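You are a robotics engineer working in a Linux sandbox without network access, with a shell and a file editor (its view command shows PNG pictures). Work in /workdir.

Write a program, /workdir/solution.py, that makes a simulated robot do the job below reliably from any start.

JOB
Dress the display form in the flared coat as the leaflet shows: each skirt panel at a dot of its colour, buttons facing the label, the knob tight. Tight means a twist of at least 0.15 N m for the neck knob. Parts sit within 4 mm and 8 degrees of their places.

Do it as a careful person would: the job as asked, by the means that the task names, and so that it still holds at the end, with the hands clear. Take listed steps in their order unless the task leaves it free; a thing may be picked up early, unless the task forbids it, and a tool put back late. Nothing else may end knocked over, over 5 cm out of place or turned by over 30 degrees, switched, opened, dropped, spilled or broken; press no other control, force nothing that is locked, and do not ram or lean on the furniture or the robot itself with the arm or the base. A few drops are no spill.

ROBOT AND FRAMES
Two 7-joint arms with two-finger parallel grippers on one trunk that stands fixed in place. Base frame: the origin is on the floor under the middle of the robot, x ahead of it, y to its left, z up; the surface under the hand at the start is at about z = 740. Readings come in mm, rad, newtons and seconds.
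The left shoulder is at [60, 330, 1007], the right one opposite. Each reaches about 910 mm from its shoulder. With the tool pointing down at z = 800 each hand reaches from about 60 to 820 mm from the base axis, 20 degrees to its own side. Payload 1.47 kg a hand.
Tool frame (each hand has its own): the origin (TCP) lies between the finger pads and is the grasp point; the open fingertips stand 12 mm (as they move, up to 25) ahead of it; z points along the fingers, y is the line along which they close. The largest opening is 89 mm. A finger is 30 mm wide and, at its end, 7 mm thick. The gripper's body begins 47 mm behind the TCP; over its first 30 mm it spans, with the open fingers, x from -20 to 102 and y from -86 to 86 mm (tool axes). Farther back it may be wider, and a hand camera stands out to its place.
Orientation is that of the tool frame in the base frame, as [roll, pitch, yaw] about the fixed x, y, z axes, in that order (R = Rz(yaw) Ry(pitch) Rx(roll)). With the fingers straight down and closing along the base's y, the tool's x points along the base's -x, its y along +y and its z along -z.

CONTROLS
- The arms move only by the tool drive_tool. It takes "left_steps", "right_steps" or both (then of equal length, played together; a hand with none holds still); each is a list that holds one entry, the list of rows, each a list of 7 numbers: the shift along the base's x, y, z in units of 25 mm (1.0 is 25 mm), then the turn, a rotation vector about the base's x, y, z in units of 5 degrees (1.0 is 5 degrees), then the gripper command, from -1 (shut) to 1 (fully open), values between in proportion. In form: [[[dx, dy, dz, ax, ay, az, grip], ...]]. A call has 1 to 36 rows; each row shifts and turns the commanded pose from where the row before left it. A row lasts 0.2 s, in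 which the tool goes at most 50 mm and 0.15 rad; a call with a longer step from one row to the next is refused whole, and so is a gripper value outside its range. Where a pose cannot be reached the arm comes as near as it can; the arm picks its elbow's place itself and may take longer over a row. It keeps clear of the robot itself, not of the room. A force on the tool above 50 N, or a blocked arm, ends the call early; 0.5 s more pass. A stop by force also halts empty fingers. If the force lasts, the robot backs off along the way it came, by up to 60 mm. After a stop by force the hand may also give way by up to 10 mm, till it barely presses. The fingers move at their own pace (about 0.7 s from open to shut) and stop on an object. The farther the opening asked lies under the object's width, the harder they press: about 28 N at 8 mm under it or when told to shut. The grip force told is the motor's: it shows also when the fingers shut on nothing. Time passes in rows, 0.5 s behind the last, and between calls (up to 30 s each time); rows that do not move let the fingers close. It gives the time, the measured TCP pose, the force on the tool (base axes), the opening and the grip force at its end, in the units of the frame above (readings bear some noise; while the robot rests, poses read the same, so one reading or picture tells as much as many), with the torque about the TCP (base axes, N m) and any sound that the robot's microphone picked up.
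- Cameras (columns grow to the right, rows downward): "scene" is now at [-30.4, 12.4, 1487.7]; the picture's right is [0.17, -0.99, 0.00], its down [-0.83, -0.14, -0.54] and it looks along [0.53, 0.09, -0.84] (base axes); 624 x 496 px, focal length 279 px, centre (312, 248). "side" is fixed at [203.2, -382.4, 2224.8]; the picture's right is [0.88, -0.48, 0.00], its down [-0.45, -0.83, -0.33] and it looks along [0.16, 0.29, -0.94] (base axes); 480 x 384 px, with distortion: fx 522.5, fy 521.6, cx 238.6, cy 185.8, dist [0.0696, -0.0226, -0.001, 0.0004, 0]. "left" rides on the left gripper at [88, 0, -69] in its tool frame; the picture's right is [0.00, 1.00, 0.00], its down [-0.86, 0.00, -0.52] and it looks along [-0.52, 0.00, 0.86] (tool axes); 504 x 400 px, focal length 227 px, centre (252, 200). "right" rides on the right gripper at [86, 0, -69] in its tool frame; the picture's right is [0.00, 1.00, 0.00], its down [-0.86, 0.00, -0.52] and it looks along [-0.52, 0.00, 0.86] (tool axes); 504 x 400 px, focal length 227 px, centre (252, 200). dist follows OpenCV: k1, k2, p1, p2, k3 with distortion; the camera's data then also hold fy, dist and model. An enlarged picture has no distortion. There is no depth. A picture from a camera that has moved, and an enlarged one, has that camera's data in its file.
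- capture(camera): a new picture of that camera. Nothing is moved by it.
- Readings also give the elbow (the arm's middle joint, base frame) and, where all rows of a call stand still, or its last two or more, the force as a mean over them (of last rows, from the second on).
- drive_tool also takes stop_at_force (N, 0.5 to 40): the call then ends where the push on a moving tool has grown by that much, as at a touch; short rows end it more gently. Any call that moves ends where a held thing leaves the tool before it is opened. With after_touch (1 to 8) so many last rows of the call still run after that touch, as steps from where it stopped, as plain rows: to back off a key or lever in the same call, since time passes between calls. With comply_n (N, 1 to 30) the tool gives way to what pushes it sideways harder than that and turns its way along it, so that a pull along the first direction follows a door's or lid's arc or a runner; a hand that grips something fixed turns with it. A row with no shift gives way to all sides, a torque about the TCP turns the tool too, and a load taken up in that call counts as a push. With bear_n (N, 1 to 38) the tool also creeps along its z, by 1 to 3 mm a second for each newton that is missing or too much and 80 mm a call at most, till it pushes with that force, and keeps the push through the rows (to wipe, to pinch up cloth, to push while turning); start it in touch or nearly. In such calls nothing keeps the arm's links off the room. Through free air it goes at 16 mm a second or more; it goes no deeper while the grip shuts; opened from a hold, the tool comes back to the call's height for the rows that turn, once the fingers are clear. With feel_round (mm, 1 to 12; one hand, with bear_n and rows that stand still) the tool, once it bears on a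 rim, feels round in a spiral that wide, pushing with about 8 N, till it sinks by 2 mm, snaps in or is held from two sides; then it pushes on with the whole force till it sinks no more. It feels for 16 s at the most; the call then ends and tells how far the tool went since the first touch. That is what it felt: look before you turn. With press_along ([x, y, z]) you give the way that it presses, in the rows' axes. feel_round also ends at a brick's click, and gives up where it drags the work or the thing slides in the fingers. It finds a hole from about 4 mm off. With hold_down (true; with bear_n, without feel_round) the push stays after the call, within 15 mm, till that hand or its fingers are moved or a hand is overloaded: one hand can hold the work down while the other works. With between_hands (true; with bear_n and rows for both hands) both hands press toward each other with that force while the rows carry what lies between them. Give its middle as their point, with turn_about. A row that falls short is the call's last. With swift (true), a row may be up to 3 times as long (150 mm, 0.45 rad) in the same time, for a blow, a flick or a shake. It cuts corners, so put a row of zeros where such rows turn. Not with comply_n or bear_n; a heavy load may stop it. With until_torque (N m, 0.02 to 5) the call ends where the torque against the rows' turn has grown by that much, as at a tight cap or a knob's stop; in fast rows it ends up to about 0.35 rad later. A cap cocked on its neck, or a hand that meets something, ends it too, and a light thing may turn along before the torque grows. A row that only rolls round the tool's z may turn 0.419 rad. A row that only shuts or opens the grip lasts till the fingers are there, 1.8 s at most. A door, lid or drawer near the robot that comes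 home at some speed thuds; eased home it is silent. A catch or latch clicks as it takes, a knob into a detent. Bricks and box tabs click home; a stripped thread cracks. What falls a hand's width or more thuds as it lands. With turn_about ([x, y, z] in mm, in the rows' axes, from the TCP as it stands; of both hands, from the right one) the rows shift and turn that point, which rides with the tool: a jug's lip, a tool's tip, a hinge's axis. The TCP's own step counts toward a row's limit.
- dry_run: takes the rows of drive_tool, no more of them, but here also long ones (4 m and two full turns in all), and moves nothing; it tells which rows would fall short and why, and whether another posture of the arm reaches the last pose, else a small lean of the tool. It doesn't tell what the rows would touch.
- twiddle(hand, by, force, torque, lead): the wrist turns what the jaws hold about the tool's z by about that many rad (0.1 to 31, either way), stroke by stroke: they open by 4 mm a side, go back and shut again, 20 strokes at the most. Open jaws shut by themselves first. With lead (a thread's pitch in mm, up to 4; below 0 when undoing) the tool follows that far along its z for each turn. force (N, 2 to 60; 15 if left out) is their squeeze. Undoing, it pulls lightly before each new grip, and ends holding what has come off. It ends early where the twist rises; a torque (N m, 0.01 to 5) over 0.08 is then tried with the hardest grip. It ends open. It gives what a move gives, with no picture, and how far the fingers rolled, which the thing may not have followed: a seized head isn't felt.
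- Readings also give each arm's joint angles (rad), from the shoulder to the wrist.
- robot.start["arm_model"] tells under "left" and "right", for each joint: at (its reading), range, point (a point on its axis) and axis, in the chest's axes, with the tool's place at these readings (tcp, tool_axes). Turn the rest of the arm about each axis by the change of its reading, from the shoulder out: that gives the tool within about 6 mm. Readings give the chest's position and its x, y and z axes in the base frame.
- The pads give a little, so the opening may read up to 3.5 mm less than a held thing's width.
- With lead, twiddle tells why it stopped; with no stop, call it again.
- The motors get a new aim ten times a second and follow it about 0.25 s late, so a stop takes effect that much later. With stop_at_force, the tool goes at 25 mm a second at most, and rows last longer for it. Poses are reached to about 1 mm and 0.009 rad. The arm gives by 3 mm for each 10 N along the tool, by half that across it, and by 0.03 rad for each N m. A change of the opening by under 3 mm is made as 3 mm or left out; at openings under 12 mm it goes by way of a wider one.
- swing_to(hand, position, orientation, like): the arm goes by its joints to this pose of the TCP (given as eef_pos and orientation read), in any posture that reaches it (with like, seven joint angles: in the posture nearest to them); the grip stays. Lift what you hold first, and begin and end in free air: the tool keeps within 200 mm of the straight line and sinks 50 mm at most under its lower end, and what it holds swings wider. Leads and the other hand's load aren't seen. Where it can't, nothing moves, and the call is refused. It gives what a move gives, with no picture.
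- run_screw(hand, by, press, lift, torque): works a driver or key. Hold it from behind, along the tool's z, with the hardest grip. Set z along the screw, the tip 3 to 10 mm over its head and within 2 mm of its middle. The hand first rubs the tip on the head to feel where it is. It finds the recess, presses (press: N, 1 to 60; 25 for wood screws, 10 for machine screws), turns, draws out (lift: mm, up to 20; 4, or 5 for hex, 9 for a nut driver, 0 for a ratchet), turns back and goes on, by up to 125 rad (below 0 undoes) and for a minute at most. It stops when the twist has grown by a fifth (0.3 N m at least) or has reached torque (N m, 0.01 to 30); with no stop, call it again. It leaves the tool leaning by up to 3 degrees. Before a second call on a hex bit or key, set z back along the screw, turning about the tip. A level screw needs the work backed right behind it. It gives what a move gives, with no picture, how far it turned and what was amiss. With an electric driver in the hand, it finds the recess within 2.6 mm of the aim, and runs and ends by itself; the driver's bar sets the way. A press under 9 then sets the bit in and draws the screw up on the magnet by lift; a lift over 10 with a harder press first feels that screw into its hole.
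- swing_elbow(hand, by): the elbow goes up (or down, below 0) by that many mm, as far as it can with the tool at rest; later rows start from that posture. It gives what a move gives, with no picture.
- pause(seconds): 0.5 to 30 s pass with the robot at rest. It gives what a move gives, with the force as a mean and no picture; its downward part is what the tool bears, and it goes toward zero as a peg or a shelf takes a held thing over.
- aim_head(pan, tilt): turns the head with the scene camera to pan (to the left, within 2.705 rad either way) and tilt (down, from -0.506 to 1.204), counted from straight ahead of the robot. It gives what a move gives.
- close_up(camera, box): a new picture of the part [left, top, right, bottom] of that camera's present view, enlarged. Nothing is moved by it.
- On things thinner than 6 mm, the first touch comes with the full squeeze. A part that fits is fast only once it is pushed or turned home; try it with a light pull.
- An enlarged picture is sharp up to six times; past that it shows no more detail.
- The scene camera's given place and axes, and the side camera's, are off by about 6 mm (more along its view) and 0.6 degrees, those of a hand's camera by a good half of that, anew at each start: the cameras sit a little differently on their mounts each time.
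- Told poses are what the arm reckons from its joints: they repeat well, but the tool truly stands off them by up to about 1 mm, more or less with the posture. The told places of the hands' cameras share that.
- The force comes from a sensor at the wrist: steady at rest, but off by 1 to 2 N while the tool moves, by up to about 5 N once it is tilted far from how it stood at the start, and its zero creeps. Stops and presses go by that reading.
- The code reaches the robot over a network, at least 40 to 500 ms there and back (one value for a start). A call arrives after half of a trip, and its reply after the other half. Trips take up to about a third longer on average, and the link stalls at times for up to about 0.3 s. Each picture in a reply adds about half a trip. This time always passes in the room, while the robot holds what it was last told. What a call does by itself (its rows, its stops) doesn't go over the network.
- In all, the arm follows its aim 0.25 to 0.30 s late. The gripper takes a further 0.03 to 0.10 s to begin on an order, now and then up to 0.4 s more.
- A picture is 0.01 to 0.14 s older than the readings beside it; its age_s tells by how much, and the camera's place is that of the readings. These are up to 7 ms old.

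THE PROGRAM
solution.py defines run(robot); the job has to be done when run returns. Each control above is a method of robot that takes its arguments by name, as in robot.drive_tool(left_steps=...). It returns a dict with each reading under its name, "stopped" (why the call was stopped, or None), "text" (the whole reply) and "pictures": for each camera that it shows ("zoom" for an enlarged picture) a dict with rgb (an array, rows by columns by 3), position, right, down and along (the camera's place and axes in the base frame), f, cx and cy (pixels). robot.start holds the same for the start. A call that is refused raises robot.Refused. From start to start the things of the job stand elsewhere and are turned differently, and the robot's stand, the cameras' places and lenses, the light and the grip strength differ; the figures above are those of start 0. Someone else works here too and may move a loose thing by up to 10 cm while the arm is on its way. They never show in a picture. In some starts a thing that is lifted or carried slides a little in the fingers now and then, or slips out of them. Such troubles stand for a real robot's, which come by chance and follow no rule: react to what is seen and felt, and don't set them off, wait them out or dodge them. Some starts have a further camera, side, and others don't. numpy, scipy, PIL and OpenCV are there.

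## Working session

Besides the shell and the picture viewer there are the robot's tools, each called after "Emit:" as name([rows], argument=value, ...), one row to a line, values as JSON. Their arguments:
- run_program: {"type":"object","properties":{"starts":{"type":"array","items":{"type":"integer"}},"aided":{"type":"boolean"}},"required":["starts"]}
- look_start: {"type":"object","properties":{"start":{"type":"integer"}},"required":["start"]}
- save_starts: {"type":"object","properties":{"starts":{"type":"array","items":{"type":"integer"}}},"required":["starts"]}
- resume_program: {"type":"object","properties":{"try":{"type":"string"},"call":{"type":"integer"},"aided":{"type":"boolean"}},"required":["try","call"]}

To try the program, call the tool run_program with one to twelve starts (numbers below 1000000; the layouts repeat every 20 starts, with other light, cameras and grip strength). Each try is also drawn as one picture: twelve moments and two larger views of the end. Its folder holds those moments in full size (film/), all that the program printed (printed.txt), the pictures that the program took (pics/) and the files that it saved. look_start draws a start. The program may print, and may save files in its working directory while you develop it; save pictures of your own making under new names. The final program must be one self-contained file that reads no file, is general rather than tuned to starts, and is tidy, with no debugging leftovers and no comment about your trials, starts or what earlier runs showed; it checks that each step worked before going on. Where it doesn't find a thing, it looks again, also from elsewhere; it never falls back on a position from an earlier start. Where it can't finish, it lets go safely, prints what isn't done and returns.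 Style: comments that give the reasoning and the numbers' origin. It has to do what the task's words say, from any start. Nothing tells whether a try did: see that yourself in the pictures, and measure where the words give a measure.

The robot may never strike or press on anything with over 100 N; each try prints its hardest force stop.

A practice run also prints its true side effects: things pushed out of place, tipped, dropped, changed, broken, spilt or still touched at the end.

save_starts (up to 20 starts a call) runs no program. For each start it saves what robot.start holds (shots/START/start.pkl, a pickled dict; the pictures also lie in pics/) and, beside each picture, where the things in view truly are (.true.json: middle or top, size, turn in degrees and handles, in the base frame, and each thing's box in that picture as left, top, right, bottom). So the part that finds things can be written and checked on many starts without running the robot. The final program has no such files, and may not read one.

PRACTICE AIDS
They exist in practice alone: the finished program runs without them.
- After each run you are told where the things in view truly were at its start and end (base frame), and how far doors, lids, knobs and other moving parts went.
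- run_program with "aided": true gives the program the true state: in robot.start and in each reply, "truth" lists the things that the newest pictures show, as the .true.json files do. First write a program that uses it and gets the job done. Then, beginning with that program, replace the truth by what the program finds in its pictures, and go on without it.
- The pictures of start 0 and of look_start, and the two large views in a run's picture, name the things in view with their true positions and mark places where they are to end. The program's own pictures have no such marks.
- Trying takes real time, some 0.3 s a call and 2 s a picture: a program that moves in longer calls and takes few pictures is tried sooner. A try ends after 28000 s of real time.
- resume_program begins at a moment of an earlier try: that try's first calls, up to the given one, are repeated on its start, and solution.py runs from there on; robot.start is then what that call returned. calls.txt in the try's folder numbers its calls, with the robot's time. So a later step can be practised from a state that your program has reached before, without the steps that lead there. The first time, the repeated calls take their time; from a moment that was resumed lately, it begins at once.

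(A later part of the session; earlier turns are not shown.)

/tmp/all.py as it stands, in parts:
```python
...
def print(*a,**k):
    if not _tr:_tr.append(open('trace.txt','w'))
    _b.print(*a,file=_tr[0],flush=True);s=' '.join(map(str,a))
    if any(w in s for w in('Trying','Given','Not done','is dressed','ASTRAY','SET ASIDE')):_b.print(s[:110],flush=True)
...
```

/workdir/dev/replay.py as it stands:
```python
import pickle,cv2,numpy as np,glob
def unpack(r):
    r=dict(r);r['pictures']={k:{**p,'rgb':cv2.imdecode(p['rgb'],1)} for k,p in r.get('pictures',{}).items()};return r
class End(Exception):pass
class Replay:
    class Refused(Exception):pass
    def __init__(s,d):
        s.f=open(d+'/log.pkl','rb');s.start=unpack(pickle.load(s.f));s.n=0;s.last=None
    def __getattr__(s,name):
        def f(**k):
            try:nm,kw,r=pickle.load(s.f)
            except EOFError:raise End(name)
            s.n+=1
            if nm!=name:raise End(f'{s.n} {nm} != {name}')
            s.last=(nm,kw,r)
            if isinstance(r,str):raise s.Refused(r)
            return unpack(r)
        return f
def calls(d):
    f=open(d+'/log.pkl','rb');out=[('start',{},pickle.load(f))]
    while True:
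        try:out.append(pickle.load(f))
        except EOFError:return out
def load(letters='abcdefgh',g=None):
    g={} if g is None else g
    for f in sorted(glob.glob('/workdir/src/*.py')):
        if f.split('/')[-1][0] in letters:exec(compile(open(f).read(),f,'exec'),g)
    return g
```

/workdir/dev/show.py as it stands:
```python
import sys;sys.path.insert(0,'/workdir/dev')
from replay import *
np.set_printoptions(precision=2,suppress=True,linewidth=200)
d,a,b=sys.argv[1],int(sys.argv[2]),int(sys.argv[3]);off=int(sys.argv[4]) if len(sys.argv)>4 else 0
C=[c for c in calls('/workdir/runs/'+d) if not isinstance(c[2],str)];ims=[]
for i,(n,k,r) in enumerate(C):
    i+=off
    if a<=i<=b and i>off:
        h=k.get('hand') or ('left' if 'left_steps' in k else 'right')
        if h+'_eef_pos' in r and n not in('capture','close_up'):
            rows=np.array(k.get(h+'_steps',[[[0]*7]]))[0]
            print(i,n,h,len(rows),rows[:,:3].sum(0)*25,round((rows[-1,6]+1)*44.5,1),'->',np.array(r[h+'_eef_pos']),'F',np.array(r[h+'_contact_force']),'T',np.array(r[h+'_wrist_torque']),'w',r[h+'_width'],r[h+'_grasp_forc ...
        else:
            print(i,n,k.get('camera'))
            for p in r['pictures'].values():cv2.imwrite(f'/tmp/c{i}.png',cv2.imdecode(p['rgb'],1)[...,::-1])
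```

```bash
cd /workdir; grep -v "guess\|sight\|refit\|checkpoint\|carried" runs/026_start63/trace.txt | sed -n 8,50p | cut -c1-170; python3 dev/show.py 026_start63 108 150 | cut -c1-230
```

```text
[111 213s] INSPECT red panel True [ 0.2 -0.3 -0.6  0.1  0.1 -0.1] form [609.3  59.8 765.3] 180.0
[122 244s] take form left True cost 0.0 grip [0] w 13.7 F [ 1.  -0.1 -2.4]
[139 280s] take form left False cost 0.0 grip [0] w 25.3 F [0.3 0.  0.3]
[148 298s] take form left False cost 0.0 grip [5] w 25.3 F [0.8 0.5 0.5]
[157 313s] take form left True cost 0.0 grip [10] w 8.4 F [-0.9  1.2 -3.4]
[173 344s] take form left True cost 0.0 grip [10] w 7.6 F [ 0.5 -0.7 -3.8]
[190 380s] take form left True cost 0.0 grip [10] w 9.1 F [ 0.   0.5 -2.5]
[207 416s] take form left True cost 0.0 grip [10] w 11.2 F [ 0.5 -0.2  0.4]
[224 452s] take form left True cost 0.0 grip [10] w 12.7 F [3.3 0.2 0.5]
Trying again: the form cannot be turned.
[240 482s] take red panel left True cost 0.0 grip [0] w 10.1 F [0.1 0.  0.9]
[247]    stopped: stopped in row 4 (left hand): the force on the tool changed by as much as was asked; the commanded pose now lies on the row's line, as far along as the 
[260]    stopped: stopped in row 5 (left hand): the force on the tool changed by as much as was asked; the commanded pose now lies on the row's line, as far along as the 
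[266]    stopped: stopped in row 1 (left hand): the force on the tool changed by as much as was asked; the commanded pose now lies on the row's line, as far along as the 
[279]    stopped: stopped in row 5 (left hand): the force on the tool changed by as much as was asked; the commanded pose now lies on the row's line, as far along as the 
[285]    stopped: stopped in row 1 (left hand): the force on the tool changed by as much as was asked; the commanded pose now lies on the row's line, as far along as the 
[298]    stopped: stopped in row 5 (left hand): the force on the tool changed by as much as was asked; the commanded pose now lies on the row's line, as far along as the 
[311]    stopped: stopped in row 3 (left hand): the force on the tool changed by as much as was asked; the commanded pose now lies on the row's line, as far along as the 
[324]    stopped: stopped in row 5 (left hand): the force on the tool changed by as much as was asked; the commanded pose now lies on the row's line, as far along as the 
[330]    stopped: stopped in row 1 (left hand): the force on the tool changed by as much as was asked; the commanded pose now lies on the row's line, as far along as the 
[343]    stopped: stopped in row 4 (left hand): the force on the tool changed by as much as was asked; the commanded pose now lies on the row's line, as far along as the 
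[349]    stopped: stopped in row 1 (left hand): the force on the tool changed by as much as was asked; the commanded pose now lies on the row's line, as far along as the 
[362]    stopped: stopped in row 4 (left hand): the force on the tool changed by as much as was asked; the commanded pose now lies on the row's line, as far along as the 
[376]    stopped: stopped in row 6 (left hand): the force on the tool changed by as much as was asked; the commanded pose now lies on the row's line, as far along as the 
[378 604s] LAID red panel [660. 238. 754.] None
[386 618s] take red panel left True cost 0.0 grip [1] w 10.1 F [-0.1 -0.1  0.8]
[393]    stopped: stopped in row 3 (left hand): the force on the tool changed by as much as was asked; the commanded pose now lies on the row's line, as far along as the 
[406]    stopped: stopped in row 4 (left hand): the force on the tool changed by as much as was asked; the commanded pose now lies on the row's line, as far along as the 
[412]    stopped: stopped in row 1 (left hand): the force on the tool changed by as much as was asked; the commanded pose now lies on the row's line, as far along as the 
[425]    stopped: stopped in row 5 (left hand): the force on the tool changed by as much as was asked; the commanded pose now lies on the row's line, as far along as the 
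[431]    stopped: stopped in row 1 (left hand): the force on the tool changed by as much as was asked; the commanded pose now lies on the row's line, as far along as the 
[444]    stopped: stopped in row 4 (left hand): the force on the tool changed by as much as was asked; the commanded pose now lies on the row's line, as far along as the 
[456]    stopped: stopped in row 3 (left hand): the force on the tool changed by as much as was asked; the commanded pose now lies on the row's line, as far along as the 
[469]    stopped: stopped in row 5 (left hand): the force on the tool changed by as much as was asked; the commanded pose now lies on the row's line, as far along as the 
[475]    stopped: stopped in row 1 (left hand): the force on the tool changed by as much as was asked; the commanded pose now lies on the row's line, as far along as the 
[488]    stopped: stopped in row 6 (left hand): the force on the tool changed by as much as was asked; the commanded pose now lies on the row's line, as far along as the 
[494]    stopped: stopped in row 1 (left hand): the force on the tool changed by as much as was asked; the commanded pose now lies on the row's line, as far along as the 
[507]    stopped: stopped in row 5 (left hand): the force on the tool changed by as much as was asked; the commanded pose now lies on the row's line, as far along as the 
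[520]    stopped: stopped in row 6 (left hand): the force on the tool changed by as much as was asked; the commanded pose now lies on the row's line, as far along as the 
[522 736s] LAID red panel [494. 119. 754.] None
[529 749s] take red panel left True cost 0.5 grip [4] w 10.1 F [ 0.3 -0.3  0.8]
[537]    stopped: stopped in row 3 (left hand): the force on the tool changed by as much as was asked; the commanded pose now lies on the row's line, as far along as the 
[546]    stopped: stopped in row 4 (left hand): the force on the tool changed by as much as was asked; the commanded pose now lies on the row's line, as far along as the 
108 drive_tool left 1 [0. 0. 0.] 24.1 -> [581.5 -26.5 836.2] F [0.8 0.3 0.5] T [-0.08  0.08  0.06] w 23.9 0.1 
109 drive_tool left 5 [ -8.14 -25.7   36.03] 24.1 -> [573.4 -52.4 871.7] F [0.6 0.  0.5] T [-0.05  0.06  0.05] w 23.9 0.1 
110 close_up left
111 close_up scene
112 drive_tool left 1 [0. 0. 0.] 25.0 -> [573.6 -52.3 871.9] F [0.3 0.3 0.4] T [-0.07  0.03  0.02] w 23.9 0.1 
113 swing_to left 1 [0 0 0] 44.5 -> [ 253.  -101.  1249.1] F [0.3 0.3 0.7] T [-0.06  0.03  0.01] w 23.9 0.1 
114 swing_to left 1 [0 0 0] 44.5 -> [ 608.7   58.2 1067.6] F [ 0.3 -0.9  0.7] T [0.07 0.02 0.02] w 23.9 0.1 
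115 close_up left
116 close_up scene
117 drive_tool left 3 [  0.76   0.19 -54.85] 25.0 -> [ 609.8   59.3 1013. ] F [0.3 0.3 0.6] T [-0.07  0.03  0.01] w 23.9 0.1 
118 drive_tool left 8 [ -0.02   0.   -15.  ] 25.0 -> [609.9  58.3 998.4] F [0.4 0.3 1. ] T [-0.05  0.04  0.  ] w 23.9 0.1 
119 drive_tool left 1 [0. 0. 0.] 0.0 -> [609.7  58.3 998.6] F [-0.6  0.3  1. ] T [-0.03  0.03 -0.01] w 6.8 27.8 
120 drive_tool left 1 [ 0.2 -0.6  4.4] 0.0 -> [609.8  58.3 998.6] F [ 0.  -0.8 -7.8] T [-0.11  0.06  0.  ] w 6.8 27.1 
121 drive_tool left 36 [-0.39  1.58  4.  ] 0.0 -> [ 609.5   60.2 1005.7] F [ 0.3  0.6 -2.3] T [-0.07  0.04 -0.16] w 13.7 27.7 
122 drive_tool left 5 [-0.25 -0.05 -0.  ] 0.0 -> [ 609.    60.1 1005.8] F [ 1.  -0.1 -2.4] T [-0.02  0.08 -0.01] w 13.7 27.9 
123 drive_tool left 7 [  0.     0.   -10.25] 0.0 -> [ 609.    60.1 1005.8] F [-2.7  3.  13.1] T [0.01 0.21 0.04] w 13.7 27.7 
124 drive_tool left 1 [0. 0. 0.] 25.0 -> [ 609.    60.2 1005.7] F [0.4 0.3 0.6] T [-0.06  0.05  0.01] w 24.3 0.1 
125 drive_tool left 6 [-0.12 -0.45 59.85] 25.0 -> [ 609.1   59.3 1055.9] F [0.3 0.  0.4] T [-0.03  0.03  0.  ] w 24.3 0.1 
126 swing_to left 1 [0 0 0] 44.5 -> [ 542.2  536.6 1154.8] F [0.2 0.5 0.8] T [-0.09 -0.01  0.01] w 24.3 0.0 
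127 swing_to left 1 [0 0 0] 44.5 -> [ 189.9  717.2 1271.7] F [0.3 0.2 0.8] T [-0.04  0.02  0.01] w 24.3 0.0 
128 swing_to left 1 [0 0 0] 44.5 -> [ 188.9  716.8 1142.2] F [0.2 0.2 0.7] T [-0.04  0.01  0.01] w 24.3 0.1 
129 close_up scene
130 swing_to left 1 [0 0 0] 44.5 -> [ 512.4  271.5 1109. ] F [0.5 0.1 0.8] T [-0.04  0.02  0.02] w 24.3 0.1 
131 swing_to left 1 [0 0 0] 44.5 -> [ 247.1  -93.6 1172.9] F [0.2 0.4 0.9] T [-0.09 -0.03  0.03] w 24.3 0.2 
132 swing_to left 1 [0 0 0] 44.5 -> [ 608.3   60.3 1067.1] F [ 0.1 -0.3  0.2] T [0.02 0.01 0.  ] w 24.3 0.1 
133 close_up left
134 close_up scene
135 drive_tool left 3 [  0.33  -0.13 -55.08] 25.0 -> [ 608.8   60.1 1012.7] F [0.1 0.4 0.7] T [-0.07  0.    0.  ] w 24.3 0.1 
136 drive_tool left 8 [ -0.02   0.02 -15.  ] 25.0 -> [608.8  60.4 997.6] F [0.3 0.3 0.4] T [-0.05  0.04  0.01] w 24.3 0.1 
137 drive_tool left 1 [0. 0. 0.] 0.0 -> [608.8  60.  997.7] F [ 1.2 -0.6  0.6] T [-0.09 -0.03  0.01] w 13.7 28.4 
138 drive_tool left 1 [0. 0. 0.] 25.0 -> [608.8  60.  997.7] F [0.4 0.3 0.7] T [-0.04  0.05  0.01] w 25.3 0.1 
139 drive_tool left 7 [ 0.1  -0.09 70.  ] 25.0 -> [ 608.4   59.4 1067.6] F [0.3 0.  0.3] T [-0.03  0.01  0.01] w 25.3 0.0 
140 swing_to left 1 [0 0 0] 44.5 -> [ 624.8   87.9 1223.5] F [0.3 0.2 0.7] T [-0.04  0.08 -0.01] w 25.3 0.0 
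141 swing_to left 1 [0 0 0] 44.5 -> [ 608.9   60.2 1067.1] F [0.5 0.6 0.6] T [-0.08  0.05  0.01] w 25.3 0.1 
142 close_up left
143 close_up scene
144 drive_tool left 3 [ -0.43   0.38 -54.6 ] 25.0 -> [ 608.5   60.  1012.4] F [0.5 0.5 0.6] T [-0.08  0.05  0.01] w 25.3 0.0 
145 drive_tool left 8 [  0.    -0.01 -15.  ] 25.0 -> [608.8  60.5 998. ] F [0.4 0.1 0.6] T [-0.04  0.05  0.  ] w 25.3 0.0 
146 drive_tool left 1 [0. 0. 0.] 0.0 -> [609.   60.2 997.9] F [ 2.3 -1.1  0.5] T [-0.07  0.03  0.02] w 13.7 27.6 
147 drive_tool left 1 [0. 0. 0.] 25.0 -> [609.   60.2 997.9] F [0.3 0.  0.5] T [-0.03  0.03  0.  ] w 25.3 0.2 
148 drive_tool left 8 [-0.02  0.04 70.  ] 25.0 -> [ 608.6   60.6 1067.8] F [0.8 0.5 0.5] T [-0.07  0.09  0.  ] w 25.3 0.1 
149 drive_tool left 1 [0. 0. 0.] 30.0 -> [ 608.4   60.3 1067.5] F [0.4 0.4 0.2] T [-0.07  0.05  0.  ] w 30.4 0.0 
150 swing_to left 1 [0 0 0] 44.5 -> [ 608.4   59.9 1068.6] F [0.6 0.3 0.6] T [-0.08  0.06  0.  ] w 30.4 0.1 
```

```bash
cd /workdir; grep -H "take form" runs/02[3-6]*/trace.txt | cut -c6-130; grep -H "FORM turned" runs/02[3-6]*/trace.txt | cut -c6-130 | head -30; python3 dev/show.py 026_start63 150 226 | grep -v "swing\|close_up" | cut -c1-200
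```

```text
024_start41/trace.txt:[118 250s] take form left True cost 0.0 grip [0] w 6.6 F [  0.3  -0.2 -12.9]
024_start41/trace.txt:[197 371s] take form left True cost 0.0 grip [0] w 6.6 F [  0.2   0.6 -13.1]
024_start41/trace.txt:[303 554s] take form left True cost 0.0 grip [0] w 6.6 F [  0.1   0.1 -13.1]
024_start41/trace.txt:[403 740s] take form left True cost 0.0 grip [5] w 6.6 F [  0.3   0.1 -13.6]
024_start43/trace.txt:[121 271s] take form left True cost 0.0 grip [0] w 6.7 F [ -0.2   0.8 -13.3]
024_start45/trace.txt:[154 335s] take form left True cost 0.0 grip [0] w 6.8 F [  0.1   0.  -13.2]
024_start45/trace.txt:[209 432s] take form left True cost 0.0 grip [0] w 6.8 F [  0.    0.  -13.4]
024_start45/trace.txt:[336 661s] take form left True cost 0.0 grip [0] w 6.8 F [  0.2  -0.4 -13.4]
024_start45/trace.txt:[391 770s] take form left True cost 0.0 grip [0] w 6.8 F [  0.2  -0.1 -13.8]
024_start49/trace.txt:[148 338s] take form left True cost 0.0 grip [0] w 6.8 F [  0.6   0.3 -13. ]
024_start49/trace.txt:[225 468s] take form left True cost 0.0 grip [0] w 6.8 F [  0.8  -0.1 -13.2]
024_start49/trace.txt:[348 690s] take form left True cost 0.0 grip [5] w 6.8 F [  0.5   0.2 -14.1]
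024_start57/trace.txt:[43 150s] take form left True cost 0.0 grip [2] w 6.8 F [ -0.2   0.3 -13.3]
024_start57/trace.txt:[143 334s] take form left True cost 0.0 grip [0] w 6.8 F [ -0.3  -0.5 -13.7]
024_start57/trace.txt:[223 483s] take form left True cost 0.0 grip [0] w 6.8 F [ -0.3  -0.2 -13.7]
024_start57/trace.txt:[354 721s] take form left True cost 0.0 grip [0] w 6.8 F [ -0.5   0.2 -13.9]
024_start57/trace.txt:[409 834s] take form left True cost 0.0 grip [0] w 6.8 F [ -0.5   0.2 -14. ]
025_start63/trace.txt:[119 230s] take form left True cost 0.0 grip [0] w 12.7 F [-0.5  1.  -2.2]
025_start68/trace.txt:[369 758s] take form left True cost 0.0 grip [0] w 7.2 F [-0.3  1.  -8.2]
025_start68/trace.txt:[424 869s] take form left True cost 0.0 grip [0] w 7.2 F [ 1.1 -0.5 -6.1]
025_start74/trace.txt:[125 229s] take form left True cost 0.0 grip [0] w 6.7 F [  0.3  -0.1 -13.1]
025_start74/trace.txt:[202 347s] take form left True cost 0.0 grip [0] w 6.7 F [  0.1  -0.3 -13.3]
025_start74/trace.txt:[325 524s] take form left True cost 0.0 grip [0] w 6.7 F [  0.1  -0.8 -13.3]
025_start74/trace.txt:[380 614s] take form left True cost 0.0 grip [0] w 6.7 F [  0.1  -0.3 -13. ]
026_start63/trace.txt:[122 244s] take form left True cost 0.0 grip [0] w 13.7 F [ 1.  -0.1 -2.4]
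026_start63/trace.txt:[139 280s] take form left False cost 0.0 grip [0] w 25.3 F [0.3 0.  0.3]
026_start63/trace.txt:[148 298s] take form left False cost 0.0 grip [5] w 25.3 F [0.8 0.5 0.5]
026_start63/trace.txt:[157 313s] take form left True cost 0.0 grip [10] w 8.4 F [-0.9  1.2 -3.4]
026_start63/trace.txt:[173 344s] take form left True cost 0.0 grip [10] w 7.6 F [ 0.5 -0.7 -3.8]
026_start63/trace.txt:[190 380s] take form left True cost 0.0 grip [10] w 9.1 F [ 0.   0.5 -2.5]
026_start63/trace.txt:[207 416s] take form left True cost 0.0 grip [10] w 11.2 F [ 0.5 -0.2  0.4]
026_start63/trace.txt:[224 452s] take form left True cost 0.0 grip [10] w 12.7 F [3.3 0.2 0.5]
026_start69/trace.txt:[121 222s] take form left True cost 0.0 grip [0] w 6.7 F [  0.1   0.2 -13.2]
026_start69/trace.txt:[204 355s] take form left True cost 0.0 grip [0] w 6.7 F [  0.    0.2 -12.8]
026_start69/trace.txt:[330 537s] take form left True cost 0.0 grip [0] w 6.7 F [ -0.1   0.4 -13.5]
026_start69/trace.txt:[386 639s] take form left True cost 0.0 grip [0] w 6.7 F [  0.1   0.6 -13.7]
026_start81/trace.txt:[119 244s] take form left True cost 0.0 grip [0] w 6.9 F [  0.5  -0.2 -13.2]
026_start81/trace.txt:[199 385s] take form left True cost 0.0 grip [0] w 6.9 F [  0.8   0.  -13.2]
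026_start81/trace.txt:[310 585s] take form left True cost 0.0 grip [0] w 7.2 F [-0.1  0.  -9.1]
026_start81/trace.txt:[410 765s] take form left True cost 0.0 grip [5] w 6.9 F [  0.4   0.2 -13.7]
026_start95/trace.txt:[130 275s] take form left True cost 0.0 grip [0] w 6.6 F [ -0.3   0.  -12.6]
026_start95/trace.txt:[223 439s] take form left True cost 0.0 grip [0] w 6.6 F [ -0.2   0.2 -12.6]
026_start95/trace.txt:[351 667s] take form left True cost 0.0 grip [0] w 6.6 F [ -0.2   0.3 -13.1]
026_start95/trace.txt:[405 776s] take form left True cost 0.0 grip [0] w 6.6 F [ -0.3   0.2 -13.1]
024_start41/trace.txt:[37 83s] FORM turned 0 [660.2 159.8 764.9] 180.0
024_start41/trace.txt:[123 256s] FORM turned 144 [659.9 158.3 764.7] -36.2
024_start41/trace.txt:[202 376s] FORM turned -144 [660.2 159.  764.7] 179.9
024_start41/trace.txt:[308 558s] FORM turned -108 [661.5 159.2 764.8] 72.0
024_start41/trace.txt:[408 745s] FORM turned 108 [662.1 158.4 765. ] 179.7
024_start43/trace.txt:[36 82s] FORM turned 0 [610.6  59.8 765.3] -180.0
024_start43/trace.txt:[126 276s] FORM turned 144 [608.9  60.7 764.2] -36.4
024_start45/trace.txt:[42 98s] FORM turned 0 [509.5  59.8 764.7] -180.0
024_start45/trace.txt:[159 341s] FORM turned 108 [508.7  60.4 765.3] -72.5
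024_start45/trace.txt:[214 438s] FORM turned -108 [512.1  61.5 765.1] -179.8
024_start45/trace.txt:[341 667s] FORM turned -72 [510.9  60.9 765.2] 107.7
024_start45/trace.txt:[396 777s] FORM turned 72 [510.5  60.5 765. ] 179.9
024_start48/trace.txt:[36 87s] FORM turned 0 [460.2 -40.5 765.1] 180.0
024_start49/trace.txt:[60 189s] FORM turned 0 [609.8  59.7 765.4] 180.0
024_start49/trace.txt:[153 345s] FORM turned 144 [608.3  58.7 764.7] -36.1
024_start49/trace.txt:[230 474s] FORM turned -144 [609.7  58.3 765. ] -179.9
024_start49/trace.txt:[353 696s] FORM turned -144 [607.5  58.6 765.4] 36.0
024_start54/trace.txt:[39 98s] FORM turned 0 [559.4   9.6 765.4] 180.0
024_start57/trace.txt:[48 157s] FORM turned 0 [617.2  24.4 765.1] -180.0
024_start57/trace.txt:[148 340s] FORM turned 144 [616.6  24.8 764.9] -36.2
024_start57/trace.txt:[228 489s] FORM turned -144 [614.8  25.3 765.4] -179.8
024_start57/trace.txt:[359 728s] FORM turned -72 [618.5  23.3 765.2] 108.3
024_start57/trace.txt:[414 841s] FORM turned 72 [620.4  28.1 765.3] -179.7
025_start63/trace.txt:[124 236s] FORM turned 144 [609.6  60.  765.6] -38.2
025_start68/trace.txt:[374 764s] FORM turned -72 [461.8 -40.2 765. ] 108.2
025_start68/trace.txt:[429 875s] FORM turned 72 [461.  -39.5 764.9] 178.8
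025_start74/trace.txt:[130 233s] FORM turned 144 [559.8   9.5 764.9] -36.1
025_start74/trace.txt:[207 351s] FORM turned -144 [560.7   9.3 765.2] -180.0
025_start74/trace.txt:[330 530s] FORM turned -72 [560.4   9.2 765.2] 108.1
025_start74/trace.txt:[385 619s] FORM turned 72 [558.9   9.7 765.1] 179.8
153 drive_tool left 3 [ -0.03  -0.61 -54.85] 30.0 -> [ 608.2   59.7 1013. ] F [0.5 0.4 0.7] T [-0.05  0.05  0.01] w 30.4 0.0 
154 drive_tool left 8 [  0.01   0.01 -15.  ] 30.0 -> [608.4  59.8 998. ] F [0.5 0.2 0.8] T [-0.04  0.06  0.02] w 30.0 0.1 
155 drive_tool left 1 [0. 0. 0.] 3.0 -> [608.5  60.  997.8] F [0.3 0.1 0.6] T [-0.03  0.05  0.18] w 10.4 22.1 
156 drive_tool left 1 [0.37 0.59 3.42] 3.0 -> [608.5  60.  997.9] F [ 0.8 -1.1 -7.9] T [-0.08  0.04  0.19] w 10.1 21.8 
157 drive_tool left 3 [ 1.6  -0.23  3.9 ] 3.0 -> [ 610.4   59.9 1004.2] F [-0.9  1.2 -3.4] T [-0.06  0.04  0.17] w 8.4 15.8 
158 drive_tool left 4 [ 0.3   0.13 -6.07] 3.0 -> [ 610.3   59.9 1004.2] F [-0.7  2.   7.3] T [-0.06  0.08  0.19] w 8.4 15.5 
159 drive_tool left 1 [0. 0. 0.] 30.0 -> [ 610.3   59.9 1004.2] F [0.5 0.3 0.7] T [-0.06  0.05  0.01] w 30.0 0.0 
160 drive_tool left 7 [-0.16 -0.12 61.53] 30.0 -> [ 610.9   60.6 1061. ] F [0.2 0.2 0.7] T [-0.04  0.01  0.01] w 30.0 0.1 
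169 drive_tool left 3 [  0.44  -0.26 -54.63] 30.0 -> [ 610.3   59.3 1014.1] F [0.5 0.3 0.9] T [-0.06  0.05  0.01] w 30.0 0.0 
170 drive_tool left 8 [  0.     0.02 -15.  ] 30.0 -> [610.1  60.1 998.2] F [0.2 0.2 0.8] T [-0.06  0.01  0.01] w 30.0 0.0 
171 drive_tool left 1 [0. 0. 0.] 3.0 -> [610.4  60.1 998.3] F [-1.1  2.6  1.1] T [-0.05  0.    0.17] w 10.4 21.9 
172 drive_tool left 1 [-0.03  0.48  4.01] 3.0 -> [610.5  60.1 998.4] F [ 0.1 -0.1 -7.6] T [-0.1   0.    0.17] w 10.1 21.9 
173 drive_tool left 4 [-0.31 -0.14  3.9 ] 3.0 -> [ 609.9   59.5 1005. ] F [ 0.5 -0.7 -3.8] T [-0.07  0.03 -0.24] w 7.6 23.1 
174 drive_tool left 6 [ 0.    0.   -9.58] 3.0 -> [ 609.9   59.5 1004.7] F [-1.3  2.7 11. ] T [-0.01  0.05 -0.28] w 7.6 23.4 
175 drive_tool left 1 [0. 0. 0.] 30.0 -> [ 609.9   59.5 1004.7] F [0.2 0.3 0.6] T [-0.07  0.01  0.01] w 30.0 0.0 
176 drive_tool left 7 [-0.01 -0.13 60.72] 30.0 -> [ 609.6   60.  1057.9] F [0.4 0.1 0.7] T [-0.03  0.04  0.  ] w 30.4 0.1 
186 drive_tool left 3 [  0.21   0.45 -54.85] 30.0 -> [ 609.6   58.9 1013.9] F [0.1 0.2 1.1] T [-0.06  0.    0.01] w 30.4 0.1 
187 drive_tool left 8 [  0.02  -0.01 -15.  ] 30.0 -> [609.8  59.4 998.1] F [0.4 0.2 0.8] T [-0.05  0.05  0.02] w 30.4 0.0 
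188 drive_tool left 1 [0. 0. 0.] 3.0 -> [610.1  59.9 998.2] F [0.  0.  0.9] T [-0.04  0.02  0.17] w 10.4 22.2 
189 drive_tool left 1 [0.28 0.61 4.14] 3.0 -> [610.1  59.8 998.2] F [ 0.4 -0.9 -7.5] T [-0.09  0.03  0.19] w 10.4 21.0 
190 drive_tool left 7 [-0.18  1.01  4.  ] 3.0 -> [ 610.5   60.6 1005.1] F [ 0.   0.5 -2.5] T [-0.07  0.02 -0.2 ] w 9.1 19.1 
191 drive_tool left 7 [ 0.    0.   -9.69] 3.0 -> [ 610.7   60.3 1003.4] F [-0.9  1.3  9.8] T [-0.02  0.06 -0.18] w 9.1 19.7 
192 drive_tool left 1 [0. 0. 0.] 30.0 -> [ 610.8   60.3 1003.3] F [ 0.3 -0.1  1. ] T [0.   0.03 0.02] w 30.0 0.0 
193 drive_tool left 7 [-0.57  0.53 62.11] 30.0 -> [ 609.3   61.8 1058.4] F [0.5 0.1 0.9] T [-0.03  0.05  0.  ] w 30.0 0.0 
203 drive_tool left 3 [  0.33   0.27 -54.78] 30.0 -> [ 610.    60.1 1013.6] F [ 0.2 -0.2  1. ] T [0.03 0.01 0.02] w 30.0 0.0 
204 drive_tool left 8 [  0.01   0.   -15.  ] 30.0 -> [610.2  60.4 998. ] F [0.2 0.1 1.1] T [-0.03  0.02  0.01] w 30.0 0.0 
205 drive_tool left 1 [0. 0. 0.] 3.0 -> [610.4  60.6 998. ] F [ 3.  -0.8  0.9] T [ 0.   -0.01  0.19] w 10.4 22.0 
206 drive_tool left 1 [0.58 0.3  3.87] 3.0 -> [610.5  60.5 998.1] F [ 0.8 -1.  -7.4] T [-0.02  0.01  0.2 ] w 10.1 22.0 
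207 drive_tool left 10 [-0.17  0.11  3.9 ] 3.0 -> [ 610.3   60.3 1005.4] F [ 0.5 -0.2  0.4] T [-0.03  0.02 -0.22] w 11.2 28.3 
208 drive_tool left 7 [ 0.    0.   -9.99] 3.0 -> [ 610.2   60.3 1005.4] F [-2.   3.1 13.8] T [ 0.07  0.09 -0.23] w 11.2 27.8 
209 drive_tool left 1 [0. 0. 0.] 30.0 -> [ 610.2   60.4 1005.2] F [0.3 0.  0.9] T [-0.02  0.04  0.01] w 30.0 0.0 
210 drive_tool left 7 [-0.25  0.02 60.21] 30.0 -> [ 609.3   61.1 1055.6] F [ 0.3 -0.2  1. ] T [0.   0.02 0.  ] w 30.0 0.0 
220 drive_tool left 3 [  0.39   0.18 -54.91] 30.0 -> [ 609.3   60.1 1013.1] F [0.3 0.1 0.6] T [-0.02  0.03  0.01] w 30.0 0.1 
221 drive_tool left 8 [  0.01   0.01 -15.  ] 30.0 -> [610.   59.9 998. ] F [0.2 0.1 1.1] T [-0.03  0.02  0.01] w 30.0 0.0 
222 drive_tool left 1 [0. 0. 0.] 3.0 -> [610.4  60.1 997.9] F [ 2.7 -0.9  0.9] T [-0.02  0.    0.2 ] w 10.4 22.1 
223 drive_tool left 1 [ 0.51 -0.12  3.89] 3.0 -> [610.4  60.1 997.9] F [ 0.  -1.  -7.3] T [-0.03 -0.04  0.19] w 10.4 21.8 
224 drive_tool left 13 [0.06 0.22 4.  ] 3.0 -> [ 611.    60.2 1005.9] F [3.3 0.2 0.5] T [-0.02 -0.09 -0.21] w 12.7 27.7 
225 drive_tool left 7 [  0.     0.   -10.49] 3.0 -> [ 610.8   60.4 1005.1] F [ 0.6  2.7 13.6] T [ 0.08 -0.03 -0.14] w 12.7 27.5 
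226 drive_tool left 1 [0. 0. 0.] 30.0 -> [ 610.8   60.4 1005.1] F [0.1 0.  0.9] T [-0.02 -0.01  0.  ] w 29.6 0.1 
```

```bash
cd /workdir; cp solution.py /tmp/sol_026.py; cat > solution.py <<'E'
import numpy as np
def run(robot):
    def go(dz=0,rz=0,g=-1,n=1,**k):
        r=robot.drive_tool(left_steps=[[[0,0,dz/25/n,0,0,rz/5/n,g]]*n],**k)
        print(dz,rz,'->',r['left_eef_pos'][2],'F',r['left_contact_force'][2],'T',r['left_wrist_torque'][2],'w',r['left_width'],r['left_grasp_force'],(r['stopped'] or '')[:60]);return r
    for i in range(8):go(2)
    for i in range(3):go(0,n=10)
    print('down')
    for i in range(8):go(-2)
    o=2*25/89-1
    go(g=o);go(-15,g=o,n=5);go()
    print('deeper')
    for i in range(8):go(2)
    for i in range(2):go(0,n=10)
    go(0,40,n=10)
    print('down')
    for i in range(8):go(-2)
    print('drag torque')
    for i in range(8):go(0,-2)
E
```

```text
(no output)
```

Emit:
resume_program(try="026_start63", call=119)

```text
start 63: the program ran to its end; ended at 289 s after 49 calls; force stops 0; side effects: form base is still touched; picture: runs/027_start63/film.png
truly, at the start (base frame, mm): skirt panel middle [458.0, 273.0, 755.0], turned 180.0 degrees; skirt panel middle [524.0, 273.0, 755.0], turned 180.0 degrees; skirt panel middle [590.0, 273.0, 755.0], turned 180.0 degrees; skirt panel middle [656.0, 273.0, 755.0], turned 180.0 degrees; skirt panel middle [722.0, 273.0, 755.0], turned 180.0 degrees; skirt panel middle [458.0, -153.0, 755.0], turned 0.0 degrees; skirt panel middle [524.0, -153.0, 755.0], turned 0.0 degrees; skirt panel middle [590.0, -153.0, 755.0], turned 0.0 degrees; skirt panel middle [656.0, -153.0, 755.0], turned 0.0 degrees; skirt panel middle [722.0, -153.0, 755.0], turned 0.0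 degrees; coat sleeve middle [670.0, 457.0, 816.0], turned 90.0 degrees; coat sleeve middle [670.0, 393.0, 816.0], turned -90.0 degrees; waist belt middle [721.0, -362.0, 755.0], turned -166.0 degrees; coat bodice middle [536.0, 574.0, 767.0], turned -40.0 degrees; stand collar middle [458.0, -331.0, 755.0], turned 104.0 degrees; neck disc middle [481.0, -386.0, 751.0], turned -91.0 degrees
truly, at the end (base frame, mm): skirt panel middle [458.0, 273.0, 755.0], turned 180.0 degrees; skirt panel middle [524.0, 273.0, 755.0], turned 180.0 degrees; skirt panel middle [630.0, 10.0, 830.0], turned 22.0 degrees; skirt panel middle [570.0, 26.0, 830.0], turned -50.0 degrees; skirt panel middle [566.0, 87.0, 830.0], turned -122.0 degrees; skirt panel middle [458.0, -153.0, 755.0], turned 0.0 degrees; skirt panel middle [524.0, -153.0, 755.0], turned 0.0 degrees; skirt panel middle [590.0, -153.0, 755.0], turned 0.0 degrees; skirt panel middle [656.0, -153.0, 755.0], turned 0.0 degrees; skirt panel middle [722.0, -153.0, 755.0], turned 0.0 degrees; coat sleeve middle [670.0, 456.0, 815.0], turned 90.0 degrees; coat sleeve middle [670.0, 393.0, 815.0], turned -90.0 degrees; waist belt middle [721.0, -362.0, 755.0], turned -166.0 degrees; coat bodice middle [536.0, 574.0, 767.0], turned -40.0 degrees; stand collar middle [458.0, -331.0, 755.0], turned 104.0 degrees; neck disc middle [481.0, -386.0, 751.0], turned -91.0 degrees
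2 0 -> 997.9 F -2.6 T -0.01 w 6.8 28.0 
2 0 -> 998.0 F -7.9 T 0.01 w 6.8 28.5 
2 0 -> 999.5 F -12.3 T 0.0 w 6.8 28.2 
2 0 -> 1001.9 F -12.2 T -0.01 w 6.8 28.1 
2 0 -> 1003.8 F -12.5 T 0.0 w 6.8 27.9 
2 0 -> 1006.1 F -12.6 T 0.0 w 6.8 27.8 
2 0 -> 1007.4 F -12.5 T 0.02 w 6.8 27.9 
2 0 -> 1010.3 F -12.3 T 0.01 w 6.8 27.4 
0 0 -> 1010.1 F -12.5 T 0.01 w 6.8 28.0 
0 0 -> 1010.1 F -12.5 T 0.01 w 6.8 27.9 
0 0 -> 1010.1 F -12.4 T 0.01 w 6.8 27.8 
down
-2 0 -> 1009.8 F -8.1 T -0.01 w 6.8 27.5 
-2 0 -> 1009.8 F -4.2 T -0.01 w 6.8 27.9 
-2 0 -> 1009.8 F -1.3 T 0.0 w 6.8 27.9 
-2 0 -> 1009.8 F 2.0 T -0.01 w 6.8 27.8 
-2 0 -> 1009.8 F 5.0 T 0.0 w 6.8 27.8 
-2 0 -> 1009.8 F 7.9 T -0.01 w 6.8 28.4 
-2 0 -> 1009.8 F 10.9 T -0.02 w 6.8 27.7 
-2 0 -> 1009.8 F 13.7 T -0.03 w 6.8 28.3 
0 0 -> 1009.9 F 0.9 T 0.02 w 24.9 0.0 
-15 0 -> 983.1 F 0.8 T 0.0 w 24.9 0.0 
0 0 -> 983.1 F 0.7 T 0.02 w 6.8 28.0 
deeper
2 0 -> 983.1 F -2.1 T -0.01 w 6.8 27.8 
2 0 -> 983.2 F -4.9 T 0.01 w 6.8 28.0 
2 0 -> 983.4 F -11.4 T 0.01 w 6.8 28.5 
2 0 -> 987.4 F -12.4 T 0.0 w 6.8 27.8 
2 0 -> 993.8 F -12.0 T 0.0 w 6.8 27.3 
2 0 -> 994.6 F -12.3 T 0.01 w 6.8 27.6 
2 0 -> 996.3 F -12.2 T 0.0 w 6.8 27.9 
2 0 -> 998.4 F -12.2 T 0.01 w 6.8 28.2 
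0 0 -> 998.4 F -11.7 T 0.01 w 6.8 28.0 
0 0 -> 998.4 F -11.9 T 0.01 w 6.8 27.8 
0 40 -> 1000.1 F -8.6 T -0.1 w 7.2 27.3 
down
-2 0 -> 1000.1 F -4.5 T -0.07 w 7.2 28.5 
-2 0 -> 1000.1 F 1.1 T -0.08 w 7.2 28.4 
-2 0 -> 1000.1 F 5.5 T -0.08 w 7.2 27.5 
-2 0 -> 1000.1 F 8.3 T -0.09 w 7.2 27.6 
-2 0 -> 1000.1 F 11.1 T -0.1 w 7.2 27.8 
-2 0 -> 999.8 F 13.2 T -0.11 w 7.2 28.4 
-2 0 -> 998.4 F 13.8 T -0.23 w 7.2 27.8 
-2 0 -> 997.1 F 14.0 T -0.1 w 7.2 28.1 
drag torque
0 -2 -> 995.5 F 13.2 T 0.35 w 7.2 27.7 
0 -2 -> 995.2 F 12.4 T 0.36 w 7.6 27.8 
0 -2 -> 995.1 F 11.8 T 0.35 w 8.0 27.7 
0 -2 -> 995.0 F 11.3 T 0.34 w 8.4 28.1 
0 -2 -> 994.8 F 11.5 T 0.31 w 8.7 28.1 
0 -2 -> 994.6 F 11.5 T 0.33 w 9.1 28.2 
0 -2 -> 994.5 F 10.5 T 0.34 w 9.7 28.0 
0 -2 -> 994.3 F 10.3 T 0.29 w 10.1 27.6
```

```bash
cd /workdir; grep -v "guess\|sight\|refit\|checkpoint\|carried\|stopped" runs/026_start63/trace.txt | sed -n 19,70p | cut -c1-150; sed -n '/^\[122 /,/^\[139 /p' runs/026_start63/trace.txt | grep guess | awk '{printf "%s %s %s %s %s; ",$3,$4,$5,$6,$7}'
```

```text
[378 604s] LAID red panel [660. 238. 754.] None
[386 618s] take red panel left True cost 0.0 grip [1] w 10.1 F [-0.1 -0.1  0.8]
[522 736s] LAID red panel [494. 119. 754.] None
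[529 749s] take red panel left True cost 0.5 grip [4] w 10.1 F [ 0.3 -0.3  0.8]
[630 849s] LAID red panel [494. 267. 753.] None
[637 860s] take red panel left True cost 0.0 grip [7] w 10.1 F [ 0.1 -0.6  1.1]
Looking again: the form has gone astray.
[679 894s] ASTRAY form [692. -51. 884.] None
[681 898s] FOUND sleeve [669. 457. 815.] up [-0.02  0.01  1.  ]
[755 973s] LAID red panel [494. 268. 754.] None
[764 989s] take red panel left True cost 0.3 grip [2] w 10.1 F [ 0.4 -0.8  1. ]
[840 1068s] LAID red panel [495. 268. 755.] None
[850 1084s] take red panel left True cost 0.0 grip [5] w 10.1 F [ 0.2 -0.3  1.2]
[988 1204s] LAID red panel [494. 267. 753.] None
[995 1214s] take red panel left True cost 0.0 grip [8] w 10.1 F [ 0.1 -0.9  0.9]
Looking again: the form has gone astray.
[1000 1219s] ASTRAY form [ 766. -164.  887.] None
[1001 1219s] FOUND sleeve [669. 457. 815.] up [-0.02  0.01  1.  ]
Trying again: there is no place to lay down the red panel.
[1072 1297s] SET ASIDE red panel
[1072 1297s] ASTRAY red panel [703. 100. 792.] None
[1076] second look red panel 0.97 [715.  88. 755.] [ 0.88 -0.    0.48] -> (array([715.,  88., 756.]), array([0.88, 0.  , 0.47])) [np.float64(0.91)] 10
[1076 1302s] FOUND red panel [715.  88. 756.] up [0.88 0.   0.47]
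[1086 1318s] take red panel left True cost 0.0 grip [11] w 10.1 F [ 0.5 -0.5  1. ]
Looking again: the form has gone astray.
[1093 1325s] ASTRAY form [ 774. -168.  885.] None
[1094 1325s] FOUND red panel [715.  88. 756.] up [0.88 0.   0.47]
Given up: it does not come right.
[1162 1403s] SET ASIDE red panel
Not done: 2 x red panel, 5 x cream panel, 1 x belt, 1 x bodice, 2 x sleeve, 1 x collar, 1 x neck disc, 1 x knob.
0.73 [608. 60.] -30 ; 0.73 [608. 60.] -30 ; 0.45 [608. 60.] -44 ; 0.74 [608. 60.] -30 ; 0.39 [609. 60.] -53 ; 0.49 [609. 59.] -19 ; 0.49 [609. 60.] -66 ; 0.43 [609. 60.] -8 ; 0.5 [609. 60.] -66 ; 0.43 [609. 60.] -6 ; 0.42 [608. 60.] -79 ; 0.55 [608. 60.] 6 ; 0.43 [609. 60.] -80 ; 0.55 [608. 60.] 6 ; 
```

```bash
cd /workdir; python3 dev/show.py 026_start63 634 681 | cut -c1-175 | grep -v close_up; sed -n '/^\[637 /,/^\[681 /p' runs/026_start63/trace.txt | grep -v guess | cut -c1-150; ls runs/026_start63/o06[3-8]*
```

```text
634 drive_tool left 2 [ -2.99  -0.47 -28.18] 24.1 -> [515.3 267.2 796.1] F [ 0.1 -0.5  1.4] T [ 0.05  0.   -0.01] w 23.9 0.0 
635 drive_tool left 8 [ -1.28   0.07 -14.95] 24.1 -> [513.4 267.3 780.7] F [ 0.5 -0.6  1.4] T [0.05 0.06 0.01] w 23.9 0.0 
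636 drive_tool left 1 [0. 0. 0.] 1.1 -> [513.3 267.1 780.8] F [ 0.4 -0.6  1.2] T [ 0.08  0.09 -0.01] w 10.1 27.7 
637 drive_tool left 9 [-0.9   0.   44.38] 1.1 -> [512.9 267.3 825.5] F [ 0.1 -0.6  1.1] T [ 0.05  0.   -0.01] w 10.1 27.7 
640 swing_to left 1 [0 0 0] 44.5 -> [513.2 267.5 885.4] F [ 0.4 -0.3  0.9] T [ 0.02  0.05 -0.02] w 10.1 28.1 
641 swing_to left 1 [0 0 0] 44.5 -> [527.1  56.9 904.1] F [ 0.  -0.4  1.5] T [ 0.18 -0.04  0.  ] w 10.1 27.8 
642 swing_to left 1 [0 0 0] 44.5 -> [633.2  51.  861.2] F [ 0.1 -0.4  1.4] T [0.19 0.11 0.01] w 10.1 27.8 
645 drive_tool left 4 [ 11.   -19.18 -20.85] 1.1 -> [643.   34.2 843.4] F [-0.4  0.5  1.7] T [0.11 0.06 0.03] w 10.1 28.0 stopped in row 4 (left hand): the force on the tool c
648 drive_tool left 2 [ 1.47 -2.8  -2.77] 1.1 -> [644.1  33.9 842.8] F [-6.1  5.8  5.8] T [-0.27 -0.24 -0.09] w 10.1 28.3 
651 drive_tool left 2 [ 0.36 -2.98 -2.4 ] 1.1 -> [645.1  33.5 841.9] F [-6.1  7.7  7.4] T [-0.34 -0.24 -0.02] w 10.1 27.4 
654 drive_tool left 3 [-0.1  -2.5  -1.13] 1.1 -> [645.9  33.3 841.7] F [-7.5 10.9  9.7] T [-0.58 -0.35 -0.08] w 10.1 28.1 
657 drive_tool left 3 [-0.55 -2.94 -0.49] 1.1 -> [646.8  31.  842.1] F [-5.1 11.5 10. ] T [-0.61 -0.26  0.05] w 10.1 28.1 
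658 drive_tool left 11 [  0.01   0.   -11.3 ] 1.1 -> [646.   31.5 840.9] F [-1.8  1.2  1.1] T [ 0.07  0.02 -0.03] w 10.1 27.8 stopped in row 5 (left hand): the force on the to
661 drive_tool left 1 [ 0.    0.   -0.53] 1.1 -> [646.7  31.1 841.5] F [-1.5  0.9  1.8] T [ 0.09  0.04 -0.02] w 10.1 27.8 
664 drive_tool left 1 [ 0.83 -4.47  0.91] 1.1 -> [647.1  30.9 841.6] F [-0.6  0.3  2.2] T [0.1  0.06 0.  ] w 10.1 27.6 stopped in row 1 (left hand): the force on the tool chan
667 drive_tool left 2 [ 0.35 -4.22 -0.44] 1.1 -> [647.5  31.1 841.4] F [-5.3  5.6  5. ] T [-0.21 -0.18 -0.06] w 10.1 28.2 
670 drive_tool left 2 [ 0.17 -4.49 -0.36] 1.1 -> [649.3  29.9 841.2] F [-6.2 10.1  7.1] T [-0.42 -0.21 -0.05] w 10.1 27.7 
673 drive_tool left 2 [-0.23 -4.13  0.24] 1.1 -> [649.7  27.5 841.7] F [-4.3 10.4  6.4] T [-0.44 -0.15  0.04] w 10.1 27.5 
676 drive_tool left 1 [ 1.06 -2.5  -0.21] 1.1 -> [650.4  21.6 841.7] F [-2.1  5.9  5.6] T [-0.21 -0.05  0.1 ] w 10.1 28.3 
677 drive_tool left 11 [  0.02  -0.   -11.3 ] 1.1 -> [649.6  22.  841.4] F [-1.   0.6  1.4] T [0.13 0.07 0.  ] w 10.1 27.7 stopped in row 3 (left hand): the force on the tool 
680 drive_tool left 7 [-21.66  38.14  24.01] 1.1 -> [627.9  59.1 865.2] F [ 0.5 -0.9  1.1] T [0.18 0.12 0.  ] w 10.1 27.9 
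[637 860s] take red panel left True cost 0.0 grip [7] w 10.1 F [ 0.1 -0.6  1.1]
[639 860s] refit red panel 0.92 2 moved [ 0.4 -0.4 -1.1 -0.2 -0.4  0.4]
   carried: strays(direct) 22 dq 5.1
[644 866s] refit red panel 0.89 2 moved [-0.   0.   0.3  0.2  0.1 -0.1]
[644 866s]   sight [22.7  0.7 33.  -0.4 -2.2 -0.1] F [ 0.1 -0.4  1.4] w 10.1
[645]    stopped: stopped in row 4 (left hand): the force on the tool changed by as much as was asked; the commanded pose now lies on the row's line, 
[647 869s] refit red panel 0.89 2 moved [-0.3 -0.1 -0.1 -0.  -0.2  0.2]
[647 869s]   sight [ 3.3 -0.5 15.   0.  -2.3  0.3] F [-0.4  0.5  1.7] w 10.1
[650 871s] refit red panel 0.88 2 moved [-0.3 -0.1 -0.1  0.1 -0.3  0.1]
[650 871s]   sight [ 3.3 -0.6 15.  -0.4 -2.  -0.1] F [-6.1  5.8  5.8] w 10.1
[653 873s] refit red panel 0.87 2 moved [ 1.8 -0.   1.2  0.   1.3 -0.1]
[653 873s]   sight [ 4.1 -1.2 15.2 -0.2 -0.7  0.1] F [-6.1  7.7  7.4] w 10.1
[656 876s] refit red panel 0.9 2 moved [ 1.5  0.   0.9  0.2  1.  -0.4]
[656 876s]   sight [ 4.2 -1.6 14.5 -0.  -0.7 -0.2] F [-7.5 10.9  9.7] w 10.1
[658]    stopped: stopped in row 5 (left hand): the force on the tool changed by as much as was asked; the commanded pose now lies on the row's line, 
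[660 880s] refit red panel 0.9 2 moved [ 0.4 -0.1  0.3  0.2  0.4 -0.4]
[660 880s]   sight [ 4.9 -1.2 12.5  0.  -1.8 -0.1] F [-1.8  1.2  1.1] w 10.1
[663 882s] refit red panel 0.9 2 moved [-0.5 -0.1 -0.2  0.1 -0.1 -0.1]
[663 882s]   sight [ 4.6 -1.8 13.3 -0.  -1.6 -0.1] F [-1.5  0.9  1.8] w 10.1
[664]    stopped: stopped in row 1 (left hand): the force on the tool changed by as much as was asked; the commanded pose now lies on the row's line, 
[666 884s] refit red panel 0.9 2 moved [-0.2 -0.1 -0.1  0.1 -0.2 -0. ]
[666 884s]   sight [ 4.6 -1.9 13.2  0.  -1.8  0.1] F [-0.6  0.3  2.2] w 10.1
[669 886s] refit red panel 0.89 2 moved [-0.3 -0.  -0.2  0.1 -0.3 -0.2]
[669 886s]   sight [ 4.3 -2.2 12.7 -0.1 -2.2  0.2] F [-5.3  5.6  5. ] w 10.1
[672 888s] refit red panel 0.89 2 moved [-0.5 -0.  -0.2  0.1 -0.  -0.2]
[672 888s]   sight [ 4.3 -2.6 12.7  0.1 -1.7  0.2] F [-6.2 10.1  7.1] w 10.1
[675 890s] refit red panel 0.88 2 moved [-0.1 -0.1 -0.   0.1 -0.2  0. ]
[675 890s]   sight [ 3.9 -2.3 12.5 -0.1 -2.5  0.6] F [-4.3 10.4  6.4] w 10.1
[677]    stopped: stopped in row 3 (left hand): the force on the tool changed by as much as was asked; the commanded pose now lies on the row's line, 
[679 894s] refit red panel 0.88 2 moved [-0.2 -0.1 -0.1  0.1 -0.2 -0.1]
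Looking again: the form has gone astray.
[679 894s] ASTRAY form [692. -51. 884.] None
[679 894s] checkpoint  1226
[681 898s] FOUND sleeve [669. 457. 815.] up [-0.02  0.01  1.  ]
runs/026_start63/o0633_refit.jpg
runs/026_start63/o0644_sight.jpg
runs/026_start63/o0647_sight.jpg
runs/026_start63/o0650_sight.jpg
runs/026_start63/o0653_sight.jpg
runs/026_start63/o0656_sight.jpg
runs/026_start63/o0660_sight.jpg
runs/026_start63/o0663_sight.jpg
runs/026_start63/o0666_sight.jpg
runs/026_start63/o0669_sight.jpg
runs/026_start63/o0672_sight.jpg
runs/026_start63/o0675_sight.jpg
runs/026_start63/o0686_sight.jpg
runs/026_start63/o0689_sight.jpg
```

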